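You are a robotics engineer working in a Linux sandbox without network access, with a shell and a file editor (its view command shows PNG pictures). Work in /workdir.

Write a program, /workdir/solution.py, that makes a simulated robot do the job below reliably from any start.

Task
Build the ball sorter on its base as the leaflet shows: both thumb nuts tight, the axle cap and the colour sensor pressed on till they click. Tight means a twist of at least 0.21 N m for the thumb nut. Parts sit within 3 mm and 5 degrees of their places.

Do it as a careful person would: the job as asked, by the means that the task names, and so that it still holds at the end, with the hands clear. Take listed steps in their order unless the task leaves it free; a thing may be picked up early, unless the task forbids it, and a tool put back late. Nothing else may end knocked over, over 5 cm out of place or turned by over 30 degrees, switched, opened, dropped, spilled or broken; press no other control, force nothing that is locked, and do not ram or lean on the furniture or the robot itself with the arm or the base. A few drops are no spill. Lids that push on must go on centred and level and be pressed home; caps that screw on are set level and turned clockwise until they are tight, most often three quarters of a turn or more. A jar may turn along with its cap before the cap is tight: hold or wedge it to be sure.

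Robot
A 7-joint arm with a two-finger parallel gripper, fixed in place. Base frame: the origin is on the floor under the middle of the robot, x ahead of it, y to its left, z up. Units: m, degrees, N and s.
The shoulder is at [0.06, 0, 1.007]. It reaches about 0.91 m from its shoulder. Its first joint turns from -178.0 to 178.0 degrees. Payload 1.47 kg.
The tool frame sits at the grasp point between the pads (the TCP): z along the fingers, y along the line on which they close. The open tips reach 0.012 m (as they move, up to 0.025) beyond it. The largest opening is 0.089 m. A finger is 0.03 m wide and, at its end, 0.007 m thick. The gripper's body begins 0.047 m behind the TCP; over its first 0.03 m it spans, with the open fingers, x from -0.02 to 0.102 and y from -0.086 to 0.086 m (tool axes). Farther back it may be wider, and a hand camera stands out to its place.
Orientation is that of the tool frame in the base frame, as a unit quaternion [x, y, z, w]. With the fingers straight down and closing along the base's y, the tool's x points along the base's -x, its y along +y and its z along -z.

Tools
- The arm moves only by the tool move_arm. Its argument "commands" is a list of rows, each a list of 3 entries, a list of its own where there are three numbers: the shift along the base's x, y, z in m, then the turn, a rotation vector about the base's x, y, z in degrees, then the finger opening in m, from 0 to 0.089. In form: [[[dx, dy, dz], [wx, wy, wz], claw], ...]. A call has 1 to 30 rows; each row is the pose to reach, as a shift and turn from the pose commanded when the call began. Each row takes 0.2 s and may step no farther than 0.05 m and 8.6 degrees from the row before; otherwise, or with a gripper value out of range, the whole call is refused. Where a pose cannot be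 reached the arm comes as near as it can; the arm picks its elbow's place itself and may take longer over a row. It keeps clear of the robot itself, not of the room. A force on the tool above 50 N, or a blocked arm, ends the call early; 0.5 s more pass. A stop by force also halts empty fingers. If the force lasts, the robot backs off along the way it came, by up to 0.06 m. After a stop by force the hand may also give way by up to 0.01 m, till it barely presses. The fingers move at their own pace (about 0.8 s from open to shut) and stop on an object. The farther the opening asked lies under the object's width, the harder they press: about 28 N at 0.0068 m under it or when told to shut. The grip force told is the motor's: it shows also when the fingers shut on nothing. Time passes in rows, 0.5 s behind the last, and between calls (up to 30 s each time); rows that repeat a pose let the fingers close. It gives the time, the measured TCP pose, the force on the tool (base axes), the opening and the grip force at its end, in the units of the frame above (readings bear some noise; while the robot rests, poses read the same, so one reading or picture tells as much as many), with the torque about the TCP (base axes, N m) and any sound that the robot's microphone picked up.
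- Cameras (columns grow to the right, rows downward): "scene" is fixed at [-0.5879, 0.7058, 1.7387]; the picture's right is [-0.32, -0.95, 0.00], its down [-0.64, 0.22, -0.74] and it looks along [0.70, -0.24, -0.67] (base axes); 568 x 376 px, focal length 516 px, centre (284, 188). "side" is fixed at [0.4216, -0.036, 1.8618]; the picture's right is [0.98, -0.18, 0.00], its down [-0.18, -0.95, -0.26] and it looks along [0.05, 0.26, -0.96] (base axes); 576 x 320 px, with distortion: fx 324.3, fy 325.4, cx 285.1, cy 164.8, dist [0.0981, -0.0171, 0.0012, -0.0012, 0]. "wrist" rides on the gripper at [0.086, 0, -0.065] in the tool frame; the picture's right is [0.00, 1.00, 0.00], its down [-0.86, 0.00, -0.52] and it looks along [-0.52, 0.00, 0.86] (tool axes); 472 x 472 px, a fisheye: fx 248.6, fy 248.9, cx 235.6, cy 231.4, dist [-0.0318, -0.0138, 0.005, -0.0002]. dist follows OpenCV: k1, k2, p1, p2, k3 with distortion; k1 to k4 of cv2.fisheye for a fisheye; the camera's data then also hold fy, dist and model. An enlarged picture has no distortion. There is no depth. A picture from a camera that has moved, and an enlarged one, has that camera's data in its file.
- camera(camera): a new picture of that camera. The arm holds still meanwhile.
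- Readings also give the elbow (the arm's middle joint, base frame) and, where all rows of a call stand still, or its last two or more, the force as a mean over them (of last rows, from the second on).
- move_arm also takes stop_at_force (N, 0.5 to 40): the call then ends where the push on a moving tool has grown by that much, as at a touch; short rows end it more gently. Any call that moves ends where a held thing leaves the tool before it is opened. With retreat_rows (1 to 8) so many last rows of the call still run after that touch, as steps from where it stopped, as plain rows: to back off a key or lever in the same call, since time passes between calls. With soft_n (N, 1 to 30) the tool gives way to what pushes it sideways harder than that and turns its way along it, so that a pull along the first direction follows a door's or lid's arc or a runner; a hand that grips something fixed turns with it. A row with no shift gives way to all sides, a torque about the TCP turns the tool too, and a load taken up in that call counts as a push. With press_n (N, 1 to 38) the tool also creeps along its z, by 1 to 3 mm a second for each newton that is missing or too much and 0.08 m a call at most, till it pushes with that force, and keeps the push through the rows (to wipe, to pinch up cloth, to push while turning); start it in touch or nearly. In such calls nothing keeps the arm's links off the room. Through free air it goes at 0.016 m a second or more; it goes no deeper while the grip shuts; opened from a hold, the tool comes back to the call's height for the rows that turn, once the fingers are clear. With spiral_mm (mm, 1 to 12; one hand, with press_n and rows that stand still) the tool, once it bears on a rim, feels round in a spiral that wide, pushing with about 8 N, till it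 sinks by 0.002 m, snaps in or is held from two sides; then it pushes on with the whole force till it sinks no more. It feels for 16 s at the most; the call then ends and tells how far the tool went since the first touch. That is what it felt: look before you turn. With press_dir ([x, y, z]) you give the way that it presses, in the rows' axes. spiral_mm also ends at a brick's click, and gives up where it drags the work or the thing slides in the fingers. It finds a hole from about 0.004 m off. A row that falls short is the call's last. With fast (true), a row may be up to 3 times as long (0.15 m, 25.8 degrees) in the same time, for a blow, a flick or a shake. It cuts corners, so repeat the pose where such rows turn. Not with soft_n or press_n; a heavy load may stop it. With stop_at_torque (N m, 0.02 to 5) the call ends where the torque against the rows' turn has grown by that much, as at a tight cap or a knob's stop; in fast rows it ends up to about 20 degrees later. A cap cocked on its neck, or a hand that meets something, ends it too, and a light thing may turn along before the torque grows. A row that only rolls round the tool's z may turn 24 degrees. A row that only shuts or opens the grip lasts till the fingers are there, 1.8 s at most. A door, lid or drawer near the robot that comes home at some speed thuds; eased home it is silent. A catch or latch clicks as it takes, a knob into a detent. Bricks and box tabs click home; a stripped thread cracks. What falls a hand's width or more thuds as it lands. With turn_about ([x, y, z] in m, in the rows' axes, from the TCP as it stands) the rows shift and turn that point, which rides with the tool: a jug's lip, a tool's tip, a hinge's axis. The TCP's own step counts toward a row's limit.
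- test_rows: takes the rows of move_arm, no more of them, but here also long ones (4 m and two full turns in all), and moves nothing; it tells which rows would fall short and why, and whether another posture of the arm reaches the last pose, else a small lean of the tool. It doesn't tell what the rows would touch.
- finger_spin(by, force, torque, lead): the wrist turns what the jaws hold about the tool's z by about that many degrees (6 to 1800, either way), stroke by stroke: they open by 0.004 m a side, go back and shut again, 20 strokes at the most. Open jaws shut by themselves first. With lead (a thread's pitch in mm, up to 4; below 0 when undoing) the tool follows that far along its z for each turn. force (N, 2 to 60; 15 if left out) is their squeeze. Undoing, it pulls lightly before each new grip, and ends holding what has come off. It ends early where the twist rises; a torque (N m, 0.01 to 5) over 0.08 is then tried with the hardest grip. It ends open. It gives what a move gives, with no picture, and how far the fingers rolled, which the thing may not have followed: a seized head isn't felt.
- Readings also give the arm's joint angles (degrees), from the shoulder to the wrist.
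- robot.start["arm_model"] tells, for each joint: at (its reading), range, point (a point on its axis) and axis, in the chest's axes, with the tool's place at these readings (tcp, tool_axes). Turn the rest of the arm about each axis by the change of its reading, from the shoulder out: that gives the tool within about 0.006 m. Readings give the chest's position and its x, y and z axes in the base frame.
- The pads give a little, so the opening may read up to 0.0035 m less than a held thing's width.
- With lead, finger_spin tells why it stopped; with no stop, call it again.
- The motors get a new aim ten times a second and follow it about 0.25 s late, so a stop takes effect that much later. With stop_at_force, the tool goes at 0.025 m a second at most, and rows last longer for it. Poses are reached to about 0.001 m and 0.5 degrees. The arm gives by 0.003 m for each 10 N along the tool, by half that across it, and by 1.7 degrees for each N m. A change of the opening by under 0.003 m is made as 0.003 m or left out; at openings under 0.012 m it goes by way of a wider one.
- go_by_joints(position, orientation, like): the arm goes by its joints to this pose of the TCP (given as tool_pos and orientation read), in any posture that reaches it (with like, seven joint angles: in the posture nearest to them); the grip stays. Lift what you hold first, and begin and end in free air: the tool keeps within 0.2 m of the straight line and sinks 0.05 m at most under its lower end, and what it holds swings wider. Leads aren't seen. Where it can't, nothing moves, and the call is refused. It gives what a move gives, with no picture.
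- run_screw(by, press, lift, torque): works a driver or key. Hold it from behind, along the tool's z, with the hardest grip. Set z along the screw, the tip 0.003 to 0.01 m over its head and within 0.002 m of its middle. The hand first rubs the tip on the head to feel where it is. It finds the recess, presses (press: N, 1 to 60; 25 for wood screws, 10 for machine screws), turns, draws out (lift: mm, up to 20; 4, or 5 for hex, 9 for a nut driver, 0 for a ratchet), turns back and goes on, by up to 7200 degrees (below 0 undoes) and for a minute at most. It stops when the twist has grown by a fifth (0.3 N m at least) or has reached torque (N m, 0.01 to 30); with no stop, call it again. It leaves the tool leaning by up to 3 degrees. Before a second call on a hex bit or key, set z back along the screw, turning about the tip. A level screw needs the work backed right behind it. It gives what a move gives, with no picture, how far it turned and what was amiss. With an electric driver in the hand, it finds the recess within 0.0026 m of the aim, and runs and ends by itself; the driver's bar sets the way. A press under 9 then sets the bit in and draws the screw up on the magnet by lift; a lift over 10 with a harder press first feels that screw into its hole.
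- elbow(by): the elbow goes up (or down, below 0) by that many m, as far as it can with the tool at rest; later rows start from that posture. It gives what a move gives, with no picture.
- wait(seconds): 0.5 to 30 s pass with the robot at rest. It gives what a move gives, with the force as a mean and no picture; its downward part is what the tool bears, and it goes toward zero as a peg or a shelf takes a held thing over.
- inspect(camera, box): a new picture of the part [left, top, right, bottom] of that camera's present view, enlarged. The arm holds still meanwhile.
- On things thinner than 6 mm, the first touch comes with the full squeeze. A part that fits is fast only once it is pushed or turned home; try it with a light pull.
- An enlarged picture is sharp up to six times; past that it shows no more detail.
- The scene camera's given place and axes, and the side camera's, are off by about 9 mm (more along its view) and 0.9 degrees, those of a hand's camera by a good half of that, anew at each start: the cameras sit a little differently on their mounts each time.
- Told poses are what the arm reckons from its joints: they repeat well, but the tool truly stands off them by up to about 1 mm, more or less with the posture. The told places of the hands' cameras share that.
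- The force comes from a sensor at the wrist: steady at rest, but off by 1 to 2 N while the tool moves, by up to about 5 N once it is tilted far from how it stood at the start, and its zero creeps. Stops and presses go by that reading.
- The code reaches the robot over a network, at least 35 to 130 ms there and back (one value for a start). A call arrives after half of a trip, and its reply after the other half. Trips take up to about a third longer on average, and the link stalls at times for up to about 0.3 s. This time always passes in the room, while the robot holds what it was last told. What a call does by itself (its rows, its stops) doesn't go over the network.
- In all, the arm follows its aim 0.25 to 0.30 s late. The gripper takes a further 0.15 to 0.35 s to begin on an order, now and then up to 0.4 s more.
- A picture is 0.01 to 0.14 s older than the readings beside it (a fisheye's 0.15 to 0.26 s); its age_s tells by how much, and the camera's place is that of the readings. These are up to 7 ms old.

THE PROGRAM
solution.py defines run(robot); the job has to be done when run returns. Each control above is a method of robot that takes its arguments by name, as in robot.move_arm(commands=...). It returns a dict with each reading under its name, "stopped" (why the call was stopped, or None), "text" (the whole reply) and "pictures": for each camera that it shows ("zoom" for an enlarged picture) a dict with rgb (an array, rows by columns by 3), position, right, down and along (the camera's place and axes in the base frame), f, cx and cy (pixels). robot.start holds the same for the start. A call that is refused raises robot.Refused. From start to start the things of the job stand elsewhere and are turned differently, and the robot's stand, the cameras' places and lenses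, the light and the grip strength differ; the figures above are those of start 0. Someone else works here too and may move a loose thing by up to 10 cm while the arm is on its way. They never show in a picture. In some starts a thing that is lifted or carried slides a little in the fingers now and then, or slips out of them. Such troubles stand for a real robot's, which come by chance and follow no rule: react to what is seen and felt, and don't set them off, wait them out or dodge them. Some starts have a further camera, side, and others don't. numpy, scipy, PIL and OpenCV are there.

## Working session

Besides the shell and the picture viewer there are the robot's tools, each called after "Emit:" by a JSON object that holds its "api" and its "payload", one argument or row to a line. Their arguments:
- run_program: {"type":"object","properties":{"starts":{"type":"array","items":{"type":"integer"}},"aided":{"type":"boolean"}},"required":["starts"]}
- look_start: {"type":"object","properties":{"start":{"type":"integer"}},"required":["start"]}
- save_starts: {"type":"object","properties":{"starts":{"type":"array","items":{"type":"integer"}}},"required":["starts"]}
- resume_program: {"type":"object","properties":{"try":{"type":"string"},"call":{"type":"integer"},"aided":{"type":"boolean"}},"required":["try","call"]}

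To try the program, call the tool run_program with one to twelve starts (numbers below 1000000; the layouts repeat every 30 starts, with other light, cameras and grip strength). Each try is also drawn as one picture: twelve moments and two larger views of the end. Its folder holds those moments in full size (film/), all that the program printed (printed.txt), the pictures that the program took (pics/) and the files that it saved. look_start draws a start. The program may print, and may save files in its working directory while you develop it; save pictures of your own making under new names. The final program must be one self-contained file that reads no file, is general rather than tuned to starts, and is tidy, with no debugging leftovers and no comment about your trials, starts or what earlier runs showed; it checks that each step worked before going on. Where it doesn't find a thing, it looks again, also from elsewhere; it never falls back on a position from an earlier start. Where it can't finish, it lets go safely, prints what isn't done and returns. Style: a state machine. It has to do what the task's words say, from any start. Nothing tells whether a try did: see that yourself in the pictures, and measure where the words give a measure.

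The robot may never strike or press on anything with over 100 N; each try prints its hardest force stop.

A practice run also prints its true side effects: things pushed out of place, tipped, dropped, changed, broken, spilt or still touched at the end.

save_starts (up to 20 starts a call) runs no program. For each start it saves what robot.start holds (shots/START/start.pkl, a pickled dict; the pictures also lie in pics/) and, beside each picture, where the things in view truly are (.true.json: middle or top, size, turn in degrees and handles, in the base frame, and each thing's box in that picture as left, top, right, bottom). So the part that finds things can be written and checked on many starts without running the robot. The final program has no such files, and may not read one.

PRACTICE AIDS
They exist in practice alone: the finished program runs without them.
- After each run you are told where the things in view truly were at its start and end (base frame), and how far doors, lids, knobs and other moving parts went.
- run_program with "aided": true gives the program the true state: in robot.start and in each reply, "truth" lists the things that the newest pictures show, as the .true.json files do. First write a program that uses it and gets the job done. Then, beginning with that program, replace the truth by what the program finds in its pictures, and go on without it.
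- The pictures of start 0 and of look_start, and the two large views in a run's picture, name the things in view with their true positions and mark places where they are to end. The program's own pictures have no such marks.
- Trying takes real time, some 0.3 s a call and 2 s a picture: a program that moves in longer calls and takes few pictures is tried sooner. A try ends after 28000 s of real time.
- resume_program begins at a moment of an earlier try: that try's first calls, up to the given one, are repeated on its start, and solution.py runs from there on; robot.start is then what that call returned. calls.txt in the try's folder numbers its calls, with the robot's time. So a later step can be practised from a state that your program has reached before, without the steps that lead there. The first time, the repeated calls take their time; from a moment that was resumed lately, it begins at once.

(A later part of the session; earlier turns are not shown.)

View /workdir/tmp/a.png

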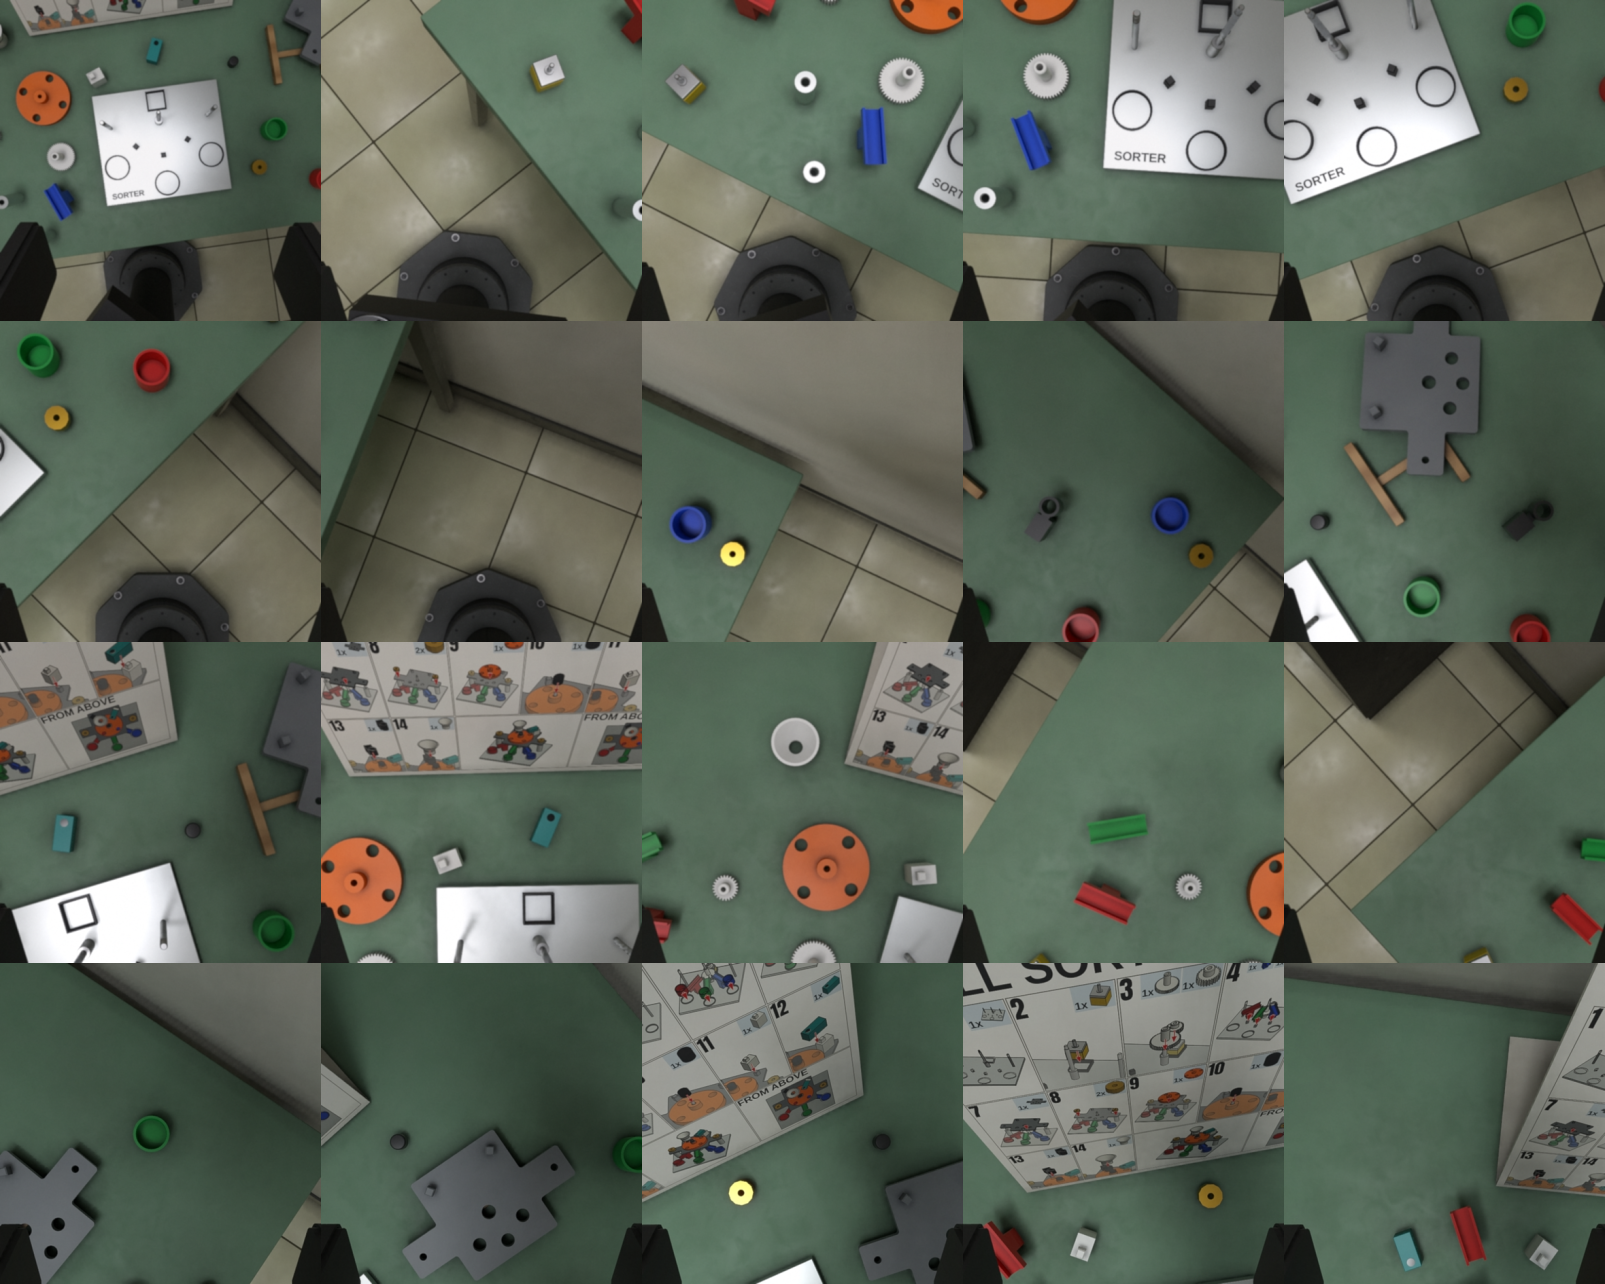

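```bash
cd /workdir; ls; ls dev runs; wc -l dev/*.py
```

```text
dev
pics
runs
shots
solution.py
start0
tmp
dev:
arm.py
build.py
geo.py
kit.py
load.py
measure.py
mont.py
sight.py
x1.py
x2.py
x3.py
x4.py
x5.py
x6.py
xlib.py

runs:
002_start1
004_start1
005_start1
006_start1
007_start1
008_start1
009_start1
010_start1
011_start1
012_start1
013_start18
013_start7
  160 dev/arm.py
    8 dev/build.py
  201 dev/geo.py
   64 dev/kit.py
   18 dev/load.py
   45 dev/measure.py
   13 dev/mont.py
  163 dev/sight.py
   14 dev/x1.py
   28 dev/x2.py
    9 dev/x3.py
   22 dev/x4.py
   27 dev/x5.py
   22 dev/x6.py
   68 dev/xlib.py
  862 total
```

```bash
cd /workdir; cat dev/geo.py dev/kit.py
```

```text
import cv2
import numpy as np
from scipy.spatial.transform import Rotation

MM = 0.001


def pose(shift=(0, 0, 0), yaw=0.0, turn=None):
    T = np.eye(4)
    T[:3, :3] = Rotation.from_rotvec((0, 0, yaw) if turn is None else turn, degrees=True).as_matrix()
    T[:3, 3] = shift
    return T


def apply(T, points):
    return np.asarray(points, float) @ T[:3, :3].T + T[:3, 3]


def inverse(T):
    return np.linalg.inv(T)


def unit(v):
    return v / (np.linalg.norm(v, axis=-1, keepdims=True) + 1e-12)


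class Shape:
    """A triangle mesh that knows the two face normals at each of its edges."""

    def __init__(self, points, faces, edges, normals):
        self.points, self.faces, self.edges, self.normals = points, faces, edges, normals
        self.sharp = np.sum(normals[:, 0] * normals[:, 1], axis=1) < 0.88

    def __add__(self, other):
        n = len(self.points)
        return Shape(np.vstack([self.points, other.points]), np.vstack([self.faces, other.faces + n]),
                     np.vstack([self.edges, other.edges + n]), np.vstack([self.normals, other.normals]))

    def moved(self, T):
        return Shape(apply(T, self.points), self.faces, self.edges, self.normals @ T[:3, :3].T)

    def at(self, x=0.0, y=0.0, z=0.0, yaw=0.0):
        return self.moved(pose(np.array([x, y, z]) * MM, yaw))

    def turned(self, yaw):
        return self.at(yaw=yaw)


def loft(rings, hollow=False):
    """Skins counter-clockwise rings (mm) from the bottom up; a hollow body returns to its first ring."""
    m, n = len(rings), len(rings[0])
    points, faces = np.vstack(rings) * MM, []
    for r in range(m if hollow else m - 1):
        a, b = r * n, (r + 1) % m * n
        for i in range(n):
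            j = (i + 1) % n
            faces += [(a + i, a + j, b + j), (a + i, b + j, b + i)]
    if not hollow:
        cap = [f for i in range(n // 2 - 1) for f in ((i, i + 1, n - 2 - i), (i, n - 2 - i, n - 1 - i))]
        faces += [f[::-1] for f in cap] + [tuple(k + (m - 1) * n for k in f) for f in cap]
    faces = np.array(faces)
    corner = points[faces]
    normal = np.cross(corner[:, 1] - corner[:, 0], corner[:, 2] - corner[:, 0])
    if not hollow:
        ends = normal[-2 * len(cap):].reshape(2, -1, 3)
        ends[:] = ends.sum(axis=1, keepdims=True)
    normal = unit(normal)
    sides = {}
    for face, nrm in zip(faces.tolist(), normal):
        for k in range(3):
            sides.setdefault(tuple(sorted((face[k], face[k - 1]))), []).append(nrm)
    edges = [e for e, s in sides.items() if len(s) == 2 and s[0] @ s[1] < 0.9995]
    return Shape(points, faces, np.array(edges), np.array([sides[e] for e in edges]))


def circle(radius, z, n=36):
    a = np.arange(n) * 2 * np.pi / n
    return np.stack([radius * np.cos(a), radius * np.sin(a), np.full(n, float(z))], axis=1)


def rectangle(length, width, z):
    return np.array([(sx * length / 2, sy * width / 2, z) for sx, sy in ((1, -1), (1, 1), (-1, 1), (-1, -1))], float)


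def lathe(profile, hollow=False, n=36):
    return loft([circle(r, z, n) for r, z in profile], hollow)


def tube(outer, inner, z0, z1, n=36):
    return lathe([(outer, z0), (outer, z1), (inner, z1), (inner, z0)], True, n)


def block(length, width, z0, z1):
    return loft([rectangle(length, width, z0), rectangle(length, width, z1)])


def peg(side, z0, z1, chamfer):
    tip = side - 2 * chamfer
    return loft([rectangle(side, side, z0), rectangle(side, side, z1 - chamfer), rectangle(tip, tip, z1)])


def mark(ring):
    """A flat outline on an upward face, such as the mouth of a hole."""
    n = len(ring)
    shape = Shape(ring * MM, np.zeros((0, 3), int), np.array([(i, (i + 1) % n) for i in range(n)]),
                  np.tile([[0, 0, 1.0], [0, 0, -0.0]], (n, 1, 1)))
    return shape


class Picture:
    """A picture without distortion; `told` is the camera's pose as the robot gives it."""

    def __init__(self, data):
        self.rgb = data["rgb"]
        self.f, self.centre = data["f"], np.array([data["cx"], data["cy"]]) - 0.5
        self.size = np.array(self.rgb.shape[1::-1])
        self.told = pose(data["position"])
        self.told[:3, :3] = Rotation.from_matrix(np.stack([data["right"], data["down"], data["along"]], 1)).as_matrix()
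        self.camera = self.told
        self.tone = cv2.GaussianBlur(np.log(self.rgb.astype(np.float32) + 40), (0, 0), 0.9)
        self.tool, self.blockers, self.maps = None, [], {}

    def pixels(self, local):
        return local[..., :2] / np.maximum(local[..., 2:], 1e-3) * self.f + self.centre

    def project(self, points):
        return self.pixels(apply(inverse(self.camera), points))

    def rays(self, uv):
        uv = np.asarray(uv, float)
        return np.concatenate([(uv - self.centre) / self.f, np.ones(uv.shape[:-1] + (1,))], -1) @ self.camera[:3, :3].T

    def on_plane(self, uv, z):
        ray = self.rays(uv)
        return self.camera[:3, 3] + ray * (z - self.camera[2, 3]) / np.minimum(ray[..., 2:], -1e-3)

    def hidden(self, local, triangles):
        """Tells which points lie behind any of the triangles (all in the camera's frame)."""
        normal = np.cross(triangles[:, 1] - triangles[:, 0], triangles[:, 2] - triangles[:, 0])
        reach = np.sum(normal * triangles[:, 0], axis=1)
        flat, uv = self.pixels(triangles), self.pixels(local)
        use = (reach < 0) & (flat.max(1) > uv.min(0)).all(1) & (flat.min(1) < uv.max(0)).all(1)
        triangles, normal, reach = triangles[use], normal[use], reach[use]
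        inside = np.ones((len(local), len(triangles)), bool)
        for k in range(3):
            inside &= local @ np.cross(triangles[:, k - 1], triangles[:, k]).T <= 0
        return (inside & ((local * (1 - 0.0006 / local[:, 2:])) @ normal.T < reach)).any(1)

    def outline(self, shape, T, spacing):
        """Samples the visible edges of a shape: which edge, where on it, the pixel and the edge's normal there."""
        to_camera = inverse(self.camera)
        V = apply(to_camera @ T, shape.points)
        a, b = V[shape.edges[:, 0]], V[shape.edges[:, 1]]
        front = np.einsum("eki,ei->ek", shape.normals @ (to_camera @ T)[:3, :3].T, a + b) < 0
        rim = front[:, 0] != front[:, 1]
        shown = np.flatnonzero((rim | (shape.sharp & front.any(1))) & (a[:, 2] > 0.02) & (b[:, 2] > 0.02))
        run = self.pixels(b[shown]) - self.pixels(a[shown])
        length = np.linalg.norm(run, axis=1) + 1e-9
        ends = np.cumsum(length)
        spot = np.arange(spacing / 2, ends[-1] if len(ends) else 0, spacing)
        k = np.searchsorted(ends, spot)
        edge, t = shown[k], 1 - (ends[k] - spot) / length[k]
        local = a[edge] + (b[edge] - a[edge]) * t[:, None]
        uv, normal = self.pixels(local), unit(run[k])[:, ::-1] * (1, -1)
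        keep = np.flatnonzero(((uv > 3) & (uv < self.size - 4)).all(1))
        if len(keep):
            triangles = [V[shape.faces]] + [apply(to_camera, tri) for tri in self.blockers]
            keep = keep[~self.hidden(local[keep], np.vstack(triangles))]
        return edge[keep], t[keep], uv[keep], normal[keep]

    def slopes(self, uv, normal, reach):
        """The change of colour across each sample, at whole pixels up to `reach` on either side."""
        if not len(uv):
            return np.zeros((0, 2 * reach + 3))
        steps = np.arange(-reach - 2, reach + 3)[None, :, None]
        profile = 0
        for side in (-2, 0, 2):
            at = ((uv + side * normal[:, ::-1] * (1, -1))[:, None] + steps * normal[:, None]).astype(np.float32)
            profile = profile + cv2.remap(self.tone, at[..., 0], at[..., 1], cv2.INTER_LINEAR,
                                          borderMode=cv2.BORDER_REPLICATE) / 3
        change = profile[:, 2:] - profile[:, :-2]
        grey = change.mean(2, keepdims=True)
        return np.sqrt(grey[..., 0] ** 2 + 3 * np.mean((change - grey) ** 2, axis=2))

    def match(self, uv, normal, reach):
        """Finds the likeliest picture edge across each sample: its offset and a weight."""
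        slope = self.slopes(uv, normal, reach)
        mid = slope[:, 1:-1]
        offsets = np.arange(-reach, reach + 1)
        strength = np.where((mid >= slope[:, :-2]) & (mid > slope[:, 2:]), mid ** 2 / (mid ** 2 + 0.05 ** 2), 0)
        best = np.argmax(strength * np.exp(-(offsets / (reach + 0.5)) ** 2), axis=1)
        rows = np.arange(len(uv))
        left, top, right = (slope[rows, best + k] for k in range(3))
        fine = np.clip((left - right) / (2 * np.minimum(left - 2 * top + right, -1e-6)), -0.5, 0.5)
        offset, weight = offsets[best] + fine, strength[rows, best]
        if reach <= 4:
            gap = (uv + offset[:, None] * normal)[:, None] - uv[None]
            across = np.abs(np.sum(gap * normal[None], axis=2))
            rival = (np.sum(gap ** 2, axis=2) - across ** 2 < 9) & (np.abs(normal @ normal.T) > 0.9)
            weight[(rival & (across < np.abs(offset)[:, None] - 0.6)).any(1)] = 0
        return offset, weight
from geo import *


def gear(teeth, tip, root, hub, bore, height, plain=False):
    """A spur gear with a tooth on its x axis; `plain` leaves the teeth out."""
    top = lathe([(hub, 10), (hub, height - 1), (hub - 1, height), (bore, height), (bore, 10)], True, 24)
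    if plain:
        return lathe([((tip + root) / 2, 0), ((tip + root) / 2, 10)]) + top
    a = ((np.arange(teeth)[:, None] + (-0.325, -0.12, 0.12, 0.325)) * 2 * np.pi / teeth).ravel()
    xy = np.tile([root, tip, tip, root], teeth)[:, None] * np.stack([np.cos(a), np.sin(a)], axis=1)
    n = 4 * teeth
    return loft([np.c_[xy, np.zeros(n)], np.c_[xy, np.full(n, 10)], circle(bore, 10, n), circle(bore, 0, n)], True) + top


def chute():
    """A trough that falls toward +x, on a square post."""
    def floor(x):
        return 37.0 - 0.24 * x
    section = [(-12, 12.8), (-12, 0), (12, 0), (12, 12.8), (9, 12.8), (9, 3), (-9, 3), (-9, 12.8)]
    section = section[7:] + section[:7]
    top = rectangle(24, 24, 0)
    top[:, 2] = floor(top[:, 0]) + 1
    return (loft([np.array([(x, y, floor(x) + z) for y, z in section]) for x in (-33.5, 33.5)])
            + loft([rectangle(24, 24, 0), top]))


def deck():
    half = [(62, -62), (62, -22), (116, -22), (116, 22), (62, 22), (62, 82)]
    rim = np.array(half + [(-x, y) for x, y in half[::-1]], float)
    shape = loft([np.c_[rim, np.zeros(12)], np.c_[rim, np.full(12, 8)]]) + mark(circle(8.6, 8, 24))
    for angle in (-50, 0, 50):
        shape += mark(circle(8.1, 8, 24)).at(y=-42).turned(angle)
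    for side in (-1, 1):
        shape += mark(circle(4.4, 8, 24)).at(x=98 * side) + peg(10, 8, 23, 1.2).at(y=76).turned(35 * side)
    return shape


def disc():
    shape = lathe([(54, 0), (54, 14), (12, 14), (12, 28), (4.3, 28), (4.3, 0)], True, 60)
    for angle in range(0, 360, 90):
        shape += mark(circle(8.3, 14, 24)).at(x=42).turned(angle)
    return shape


def motor():
    def body(z):
        corner = np.array([(16, 14.6, z), (14.6, 16, z)])
        return np.vstack([apply(pose(yaw=a), corner) for a in range(0, 360, 90)])
    return (loft([body(0.5), body(21.5)]) + block(30.3, 30.3, 21.5, 27.7) + mark(circle(6, 28.5, 24))
            + lathe([(3, 28), (3, 45.3), (2.3, 46)], n=16))


def base():
    shape = block(255, 224, -10, 0).at(y=-42.4)
    for angle in (-50, 0, 50):
        shape += (tube(25.4, 22.7, 0, 5).at(y=-125) + peg(10, 0, 15, 1.2).at(y=-68)).turned(angle)
    shape += loft([rectangle(39, 39, 0), rectangle(39, 39, 8), rectangle(33, 33, 8), rectangle(33, 33, 0)], True).at(y=42)
    shape += lathe([(8, 0), (8, 28.7), (4, 28.7), (4, 99), (3, 99), (3, 108), (2, 109)], n=20)
    for side in (-1, 1):
        shape += lathe([(4, 0), (4, 85.5)], n=20).at(x=98 * side)
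    return shape


BASE = base()
```

```bash
cd /workdir; cat dev/arm.py dev/sight.py dev/x6.py dev/load.py dev/mont.py dev/build.py
```

```text
from geo import *

SHOULDER = np.array([0.06, 0.0, 1.007])
WRIST_LIMIT = 165.0
WIDE = 0.089


def wrap(angle, period=360.0):
    return (angle + period / 2) % period - period / 2


def heading(v):
    return float(np.degrees(np.arctan2(v[1], v[0])))


def bearing(point):
    return heading(np.asarray(point)[:2] - SHOULDER[:2])


def radius(point):
    return float(np.linalg.norm(np.asarray(point)[:2] - SHOULDER[:2]))


def polar(r, angle, z):
    return np.array([SHOULDER[0] + r * np.cos(np.radians(angle)), SHOULDER[1] + r * np.sin(np.radians(angle)), z])


def angle_of(T):
    return float(np.degrees(Rotation.from_matrix(T[:3, :3]).magnitude()))


def raised(T, dz):
    return pose((0, 0, dz)) @ T


def hand_pose(point, yaw, pitch=0.0):
    """The tool pointing down with its x axis heading along yaw, then leaned that way by pitch."""
    return pose(point, yaw) @ pose(turn=(180, 0, 0)) @ pose(turn=(0, pitch, 0))


def tip_length(opening):
    """How far the fingertips reach beyond the TCP; they swing forward as they close."""
    return np.sqrt(0.055 ** 2 - (opening / 2 - 0.009) ** 2) - 0.030


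def wrist_turn(T):
    """How far the tool is rolled from the posture with its camera facing away from the shoulder."""
    local = T[:3, :3].T @ (T[:3, 3] - SHOULDER)
    return heading(local)


def stretch(T):
    """The distance from the shoulder to the wrist centre."""
    local = T[:3, :3].T @ (T[:3, 3] - SHOULDER)
    return float(np.hypot(np.hypot(local[0], local[1]) - 0.076, local[2] - 0.247))


def reachable(T):
    return 0.16 < stretch(T) < 0.638 and abs(wrist_turn(T)) < WRIST_LIMIT


def hand_boxes(opening):
    """The gripper, its camera and the wrist as boxes (low corner, high corner) in the tool frame."""
    w, t = opening / 2 / MM, tip_length(opening) / MM
    finger = [((-16, w, t - 41), (16, w + 7, t)), ((-9, w + 6, t - 41), (9, w + 14, t - 8)),
              ((-15, w + 2, -52), (15, w + 19, t - 40)), ((-8, w + 15, -90), (8, w + 43, t - 58))]
    mirrored = [((lo[0], -hi[1], lo[2]), (hi[0], -lo[1], hi[2])) for lo, hi in finger]
    body = [((-25, -54, -85), (25, 54, -48)), ((-31, -54, -115), (31, 54, -85)), ((-46, -54, -280), (46, 54, -115)),
            ((72, -16, -104), (112, 16, -60)), ((35, -7, -135), (85, 7, -88)), ((-62, -36, -128), (-34, 36, -82))]
    return np.array(finger + mirrored + body, float) * MM


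def hand_triangles(T, opening):
    """What of the gripper can stand in its camera's view."""
    boxes = hand_boxes(opening)[:9] / MM
    shapes = [block(*(hi - lo)[:2] + 3, lo[2], hi[2] + 1.5).at(*(hi + lo)[:2] / 2).moved(T) for lo, hi in boxes]
    return np.vstack([s.points[s.faces] for s in shapes])


def sweep(A, B):
    """Poses from A to B, one row apart, swinging round the shoulder and never through the wrist's end stop."""
    def describe(T):
        axis = np.cross((0, 0, -1), T[:3, 2])
        lean = unit(axis) * np.degrees(np.arctan2(np.linalg.norm(axis), -T[2, 2]))
        angle = bearing(T[:3, 3])
        roll = wrap(heading(pose(turn=-lean)[:3, :3] @ T[:3, 0]) - angle - wrist_turn(T)) + wrist_turn(T)
        return np.r_[radius(T[:3, 3]), angle, T[2, 3], roll, pose(yaw=-angle)[:3, :3] @ lean]

    def build(v):
        return pose(polar(*v[:3]), v[1]) @ pose(turn=v[4:]) @ hand_pose((0, 0, 0), v[3])

    a, b = describe(A), describe(B)
    d = b - a
    length = np.linalg.norm([d[0], d[2], max(a[0], b[0]) * np.radians(d[1])])
    turn = np.hypot(d[1] + d[3], np.linalg.norm(d[4:]) + np.radians(abs(d[1])) * np.linalg.norm(a[4:]))
    n = int(max(length / 0.035, turn / 6.5)) + 1
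    return [build(a + d * k / n) for k in range(1, n + 1)]


def straight(A, B, step):
    turn = Rotation.from_matrix(B[:3, :3] @ A[:3, :3].T).as_rotvec(degrees=True)
    shift = B[:3, 3] - A[:3, 3]
    n = int(max(np.linalg.norm(shift) / step, np.linalg.norm(turn) / 5)) + 1
    return [pose(A[:3, 3] + shift * k / n, turn=turn * k / n) @ pose(-A[:3, 3]) @ A for k in range(1, n + 1)]


class Arm:
    def __init__(self, robot):
        self.robot = robot
        self.note(robot.start)
        self.claw = min(self.opening, WIDE)

    def note(self, reply):
        self.reply = reply
        self.pose = pose(reply["tool_pos"])
        self.pose[:3, :3] = Rotation.from_quat(reply["orientation"]).as_matrix()
        self.opening = reply["gripper_width"]
        return reply["stopped"]

    def follow(self, poses, **options):
        """Runs through the poses; returns why it stopped early, or None."""
        for first in range(0, len(poses), 24):
            here = self.pose
            rows = [[(T[:3, 3] - here[:3, 3]).tolist(),
                     Rotation.from_matrix(T[:3, :3] @ here[:3, :3].T).as_rotvec(degrees=True).tolist(), self.claw]
                    for T in poses[first:first + 24]]
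            stopped = self.note(self.robot.move_arm(commands=rows, **options))
            if stopped:
                return stopped
        return None

    def line(self, T, step=0.02, **options):
        return self.follow(straight(self.pose, T, step) + [T], **options)

    def settle(self, T):
        """Comes to rest at T to a fraction of a millimetre."""
        for _ in range(3):
            stopped = self.follow(straight(self.pose, T, 0.02) + [T, T])
            error = inverse(T) @ self.pose
            if stopped or (np.linalg.norm(error[:3, 3]) < 0.0003 and angle_of(error) < 0.25):
                return stopped
        return None

    def grip(self, opening):
        self.claw = float(np.clip(opening, 0, WIDE))
        return self.follow([self.pose] * 2)

    def unwind(self):
        """Rises into free air and takes the plain posture, elbow up and wrist in mid range."""
        angle = bearing(self.pose[:3, 3])
        high = self.pose.copy()
        high[:3, 3] = polar(0.42, angle, 1.12)
        self.line(high, 0.035)
        goal = hand_pose(high[:3, 3], angle)
        try:
            self.note(self.robot.go_by_joints(position=goal[:3, 3].tolist(),
                                              orientation=Rotation.from_matrix(goal[:3, :3]).as_quat().tolist(),
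                                              like=[angle, -10, 0, 105, 0, 85, 0]))
        except self.robot.Refused:
            self.follow(sweep(self.pose, goal))
from geo import *
from arm import *

BINS = 8


def edge_maps(picture, shrink):
    """For each of eight directions, how clearly the picture has an edge that way near each pixel."""
    if shrink not in picture.maps:
        tone = cv2.resize(picture.tone, None, fx=1 / shrink, fy=1 / shrink, interpolation=cv2.INTER_AREA)
        grey = tone.mean(2, keepdims=True)
        tone = np.dstack([grey, tone - grey])
        gx, gy = cv2.Sobel(tone, -1, 1, 0) / 4, cv2.Sobel(tone, -1, 0, 1) / 4
        xx, xy, yy = (gx * gx).sum(2), (gx * gy).sum(2), (gy * gy).sum(2)
        power, direction = xx + yy, 0.5 * np.arctan2(2 * xy, xx - yy)
        maps = []
        for k in range(BINS):
            response = power / (power + 0.06 ** 2) * np.cos(direction - k * np.pi / BINS) ** 8
            maps.append(cv2.GaussianBlur(cv2.dilate(response.astype(np.float32), np.ones((3, 3))), (0, 0), 0.8))
        picture.maps[shrink] = np.array(maps) - 0.5 * cv2.blur(np.mean(maps, axis=0), (9, 9))
    return picture.maps[shrink]


def search(picture, shape, guesses, span, grain=0.001, plane=(0, 0, 1)):
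    """Slides the outline of each guessed pose up to `span` within a plane; returns (score, pose), best first."""
    middle = (shape.points.min(0) + shape.points.max(0)) / 2
    eye = picture.camera[:3, 3]
    pixel = np.linalg.norm(apply(guesses[0], middle) - eye) / picture.f
    shrink = int(np.clip(round(grain / pixel), 1, 6))
    reach = int(span / pixel / shrink) + 1
    maps = np.pad(edge_maps(picture, shrink), ((0, 0), (reach, reach), (reach, reach)))
    spacing = max(2.0 * shrink, np.ptp(shape.points, axis=0).max() / pixel / 28)
    found = []
    for T in guesses:
        _, _, uv, normal = picture.outline(shape, T, spacing)
        if len(uv) < 12:
            continue
        bins = np.round(np.arctan2(normal[:, 1], normal[:, 0]) / np.pi * BINS).astype(int) % BINS
        total = np.zeros((2 * reach + 1,) * 2, np.float32)
        for (u, v), k in zip(((uv + 0.5) // shrink).astype(int).clip(0, picture.size // shrink - 1), bins):
            total += maps[k, v:v + 2 * reach + 1, u:u + 2 * reach + 1]
        row, column = np.unravel_index(total.argmax(), total.shape)
        centre = apply(T, middle)
        ray = picture.rays(picture.project(centre) + shrink * np.array([column - reach, row - reach]))
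        shift = eye + ray * ((centre - eye) @ plane) / (ray @ plane) - centre
        found.append((total.max() / (len(uv) + 4), pose(shift) @ T))
    return sorted(found, key=lambda item: -item[0])


def small_move(x):
    """The pose for a shift in mm and a turn in degrees."""
    return pose(x[:3] * MM, turn=x[3:6])


def align(pictures, shape, placement, spread, reaches):
    """Fits a shape's edges to the pictures' edges.

    placement(x) gives the shape's pose and the cameras' poses for parameters x, expected within `spread` of zero.
    """
    spread = np.maximum(np.asarray(spread, float), 1e-4)
    x = np.zeros(len(spread))
    for reach in reaches:
        T, cameras = placement(x)
        samples = []
        for picture, camera in zip(pictures, cameras):
            picture.camera = camera
            edge, t, uv, normal = picture.outline(shape, T, 4)
            offset, weight = picture.match(uv, normal, reach)
            ends = shape.points[shape.edges[edge]]
            samples.append((ends[:, 0] + (ends[:, 1] - ends[:, 0]) * t[:, None], normal,
                            np.sum(uv * normal, axis=1) + offset, weight))

        def misses(y):
            body, eyes = placement(y)
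            return np.concatenate([np.sum(p.pixels(apply(inverse(eye) @ body, points)) * normal, axis=1) - goal
                                   for p, eye, (points, normal, goal, _) in zip(pictures, eyes, samples)])

        miss = misses(x)
        jacobian = np.stack([(misses(x + 0.01 * e) - miss) / 0.01 if s > 1e-3 else 0 * miss
                             for e, s in zip(np.eye(len(x)), spread)], axis=1)
        trust, step = np.concatenate([s[3] for s in samples]), np.zeros(len(x))
        for scale in (1.0, 0.6, 0.4, 0.3, 0.25, 0.25):
            weight = 0.3 * trust / (1 + ((miss + jacobian @ step) / (reach * scale)) ** 2) ** 2
            step = -np.linalg.solve(jacobian.T @ (jacobian * weight[:, None]) + np.diag(spread ** -2),
                                    jacobian.T @ (weight * miss) + x / spread ** 2)
        x = x + step
    for picture, camera in zip(pictures, placement(x)[1]):
        picture.camera = camera
    return x


def refine(pictures, shape, T, spread, reaches=(8, 5, 3, 3, 2), frame=None):
    """Improves a pose; `spread` is its doubt in mm and degrees along the axes of `frame`."""
    frame = pose(T[:3, 3]) if frame is None else frame
    cameras, local = [p.camera for p in pictures], inverse(frame) @ T
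    x = align(pictures, shape, lambda y: (frame @ small_move(y) @ local, cameras), spread, reaches)
    return frame @ small_move(x) @ local


def support(picture, shape, T):
    """The share of a shape's visible outline that the picture bears out."""
    _, _, uv, normal = picture.outline(shape, T, 3)
    offset, weight = picture.match(uv, normal, 2)
    return float(np.sum(weight * np.exp(-(offset / 1.5) ** 2)) / (len(uv) + 10))


class Eye:
    """The hand camera."""

    def __init__(self, robot, arm):
        self.robot, self.arm = robot, arm
        self.lens = robot.start["pictures"]["wrist"]
        self.mounts = [inverse(arm.pose) @ Picture(self.lens).told]
        self.correction = np.eye(4)

    @property
    def told_mount(self):
        mount = np.median(self.mounts, axis=0)
        mount[:3, :3] = Rotation.from_matrix(np.array(self.mounts)[:, :3, :3]).mean().as_matrix()
        return mount

    @property
    def mount(self):
        return self.told_mount @ self.correction

    def stand(self, point, distance, yaw, pitch=0.0):
        """The tool pose from which the point lies on the camera's axis."""
        T = hand_pose((0, 0, 0), yaw, pitch)
        return pose(point - apply(T @ self.mount, (0, 0, distance))) @ T

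    def overhead(self, point, height, yaw):
        """The tool pose from which the camera looks straight down on the point."""
        return self.stand(point, height, yaw, np.degrees(np.arctan2(-self.mount[0, 2], self.mount[2, 2])))

    def look(self, point, half):
        """An enlarged picture that spans `half` to either side of the point."""
        local = apply(inverse(self.arm.pose @ self.mount), point)
        depth = max(local[2], 0.03)
        corners = (local[:2] + half * np.array([(-1, -1), (-1, 1), (1, -1), (1, 1)])) / depth
        lens = self.lens
        matrix = np.array([[lens["f"], 0, lens["cx"]], [0, lens["fy"], lens["cy"]], [0, 0, 1.0]])
        uv = cv2.fisheye.distortPoints(corners[None], matrix, np.asarray(lens["dist"], float))[0]
        size = np.array(lens["rgb"].shape[1::-1])
        box = np.r_[np.clip(uv.min(0), 0, size - 40), np.clip(uv.max(0), 40, size)]
        picture = Picture(self.robot.inspect(camera="wrist", box=box.round().astype(int).tolist())["pictures"]["zoom"])
        if len(self.mounts) < 30:
            self.mounts.append(inverse(self.arm.pose) @ picture.told)
        picture.camera = picture.told @ self.correction
        picture.tool = picture.told @ inverse(self.told_mount)
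        picture.blockers = [hand_triangles(picture.tool, self.arm.opening)]
        return picture

    def calibrate(self, pictures, shape, T):
        """Finds how the camera really sits, and the pose of the shape that all pictures show."""
        def placement(x):
            correction = self.correction @ small_move(x[6:12])
            return (T @ small_move(x[:6]),
                    [pose(x[12 + 3 * k:15 + 3 * k] * MM) @ p.told @ correction for k, p in enumerate(pictures)])
        spread = np.r_[10, 10, 10, 0, 0, 5, 6, 6, 6, 1, 1, 1, np.full(3 * len(pictures), 0.3)]
        x = align(pictures, shape, placement, spread, (16, 12, 12, 8, 8, 5, 4, 3, 3, 2))
        T = placement(x)[0]
        self.correction = self.correction @ small_move(x[6:12])
        return T
import pickle,time
def run(robot):
    arm=Arm(robot); eye=Eye(robot,arm); arm.unwind(); keep={}
    def go(T):
        if not reachable(T): print('unreachable',T[:3,3],stretch(T),wrist_turn(T))
        s=arm.follow(sweep(arm.pose,T)+[T,T])
        if s: print('stopped',s)
    aim=Picture(robot.start['pictures']['scene']); aim=aim.on_plane(aim.centre,0.74); b=bearing(aim)
    X=polar(0.5,b,0.75); go(eye.overhead(X,0.55,b)); pic=eye.look(X+0.0,0.33); keep['find']=[pic]
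    t=time.time(); f=search(pic,BASE,[pose(X,y) for y in range(0,360,4)],0.25,0.0028)
    T=refine([pic],BASE,f[0][1],(20,20,5,0,0,5)); print('base',[round(x[0],2) for x in f[:6]],T[:3,3].round(4),round(heading(T[:,0]),1),'aim',aim.round(2),round(support(pic,BASE,T),2),'t %.1f'%(time.time()-t))
    mid=apply(T,(0,-0.04,0)); b=bearing(mid); P=[]
    for yaw,pitch,d in ((-130,-20,0.36),(-60,20,0.33),(0,0,0.30),(60,-15,0.33),(130,20,0.36)):
        go(eye.stand(mid,d,b+yaw,pitch)); P.append(eye.look(mid,0.14))
    keep['cal']=P; t=time.time()
    T=eye.calibrate(P,BASE,T); print('cal',T[:3,3].round(4),round(heading(T[:,0]),2),(eye.correction[:3,3]*1000).round(2),Rotation.from_matrix(eye.correction[:3,:3]).as_rotvec(degrees=True).round(2),[round(support(p,BASE,T),2) for p in P],'t %.1f'%(time.time()-t))
    S=[]
    for r,angles in ((0.40,range(60,-61,-24)),(0.72,range(-56,57,16))):
        for a in angles:
            X=polar(r,b+a,0.74); go(eye.overhead(X,0.44,b+a)); S.append(eye.look(X+0.03*unit(X-polar(0,0,0.74)),0.20))
    keep['survey']=S
    pickle.dump(dict(base=T,corr=eye.correction,mount=eye.told_mount,pics={k:[{a:v for a,v in p.__dict__.items() if a not in('tone','maps')} for p in L] for k,L in keep.items()}),open('survey.pkl','wb'))
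import sys,pickle,json,glob,os; sys.path.insert(0,'/workdir/dev')
from geo import *
from mont import montage
def revive(d):
    p=Picture.__new__(Picture); p.__dict__.update(d); p.maps={}
    p.tone=cv2.GaussianBlur(np.log(p.rgb.astype(np.float32)+40),(0,0),0.9); return p
def survey(run):
    D=pickle.load(open(f'/workdir/runs/{run}/survey.pkl','rb')); D['pics']={k:[revive(d) for d in L] for k,L in D['pics'].items()}; return D
def truth(s):
    T={}
    for f in glob.glob(f'/workdir/shots/{s%30}/pics/*.true.json'):
        for t in json.load(open(f))['things']: T[(t['name'],tuple(t['centre']))]=t
    return list(T.values())
def draw(p,items,im=None):
    im=p.rgb.copy() if im is None else im
    for it in items:
        for u in p.outline(it[0],it[1],3)[2]: im[int(round(u[1])),int(round(u[0]))]=it[2] if len(it)>2 else (255,0,255)
    return im
import sys,pickle,cv2,numpy as np
def montage(ims,cols,out,scale=1,tags=None,gain=True):
    h=max(i.shape[0] for i in ims); w=max(i.shape[1] for i in ims); L=[]
    for k,i in enumerate(ims):
        c=np.zeros((h,w,3),np.uint8); c[:i.shape[0],:i.shape[1]]=(255*(i/255.)**0.7).astype(np.uint8) if gain else i
        c=cv2.resize(c,None,fx=scale,fy=scale,interpolation=cv2.INTER_CUBIC if scale>1 else cv2.INTER_AREA)
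        if tags: cv2.putText(c,str(tags[k]),(3,14),0,0.45,(255,255,0),1)
        L.append(c)
    while len(L)%cols: L.append(np.zeros_like(L[0]))
    cv2.imwrite(out,np.vstack([np.hstack(L[i:i+cols]) for i in range(0,len(L),cols)])[...,::-1])
if __name__=='__main__':
    P=pickle.load(open(sys.argv[1],'rb')); idx=eval(sys.argv[2]) if sys.argv[2]!='all' else range(len(P))
    montage([P[i]['rgb'] for i in idx],int(sys.argv[3]),'tmp/a.png',float(sys.argv[4]) if len(sys.argv)>4 else 1,['%d %s'%(i,P[i]['tag']) for i in idx])
import sys,re
mods=['geo','kit','arm','sight']+sys.argv[1:]
out=[]
for m in mods:
    s=open(f'/workdir/dev/{m}.py').read()
    s=re.sub(r'^from (geo|kit|arm|sight|room|job|plan|find) import \*\n','',s,flags=re.M)
    out.append(s.strip('\n'))
open('/workdir/solution.py','w').write('\n\n\n'.join(out)+'\n')
```

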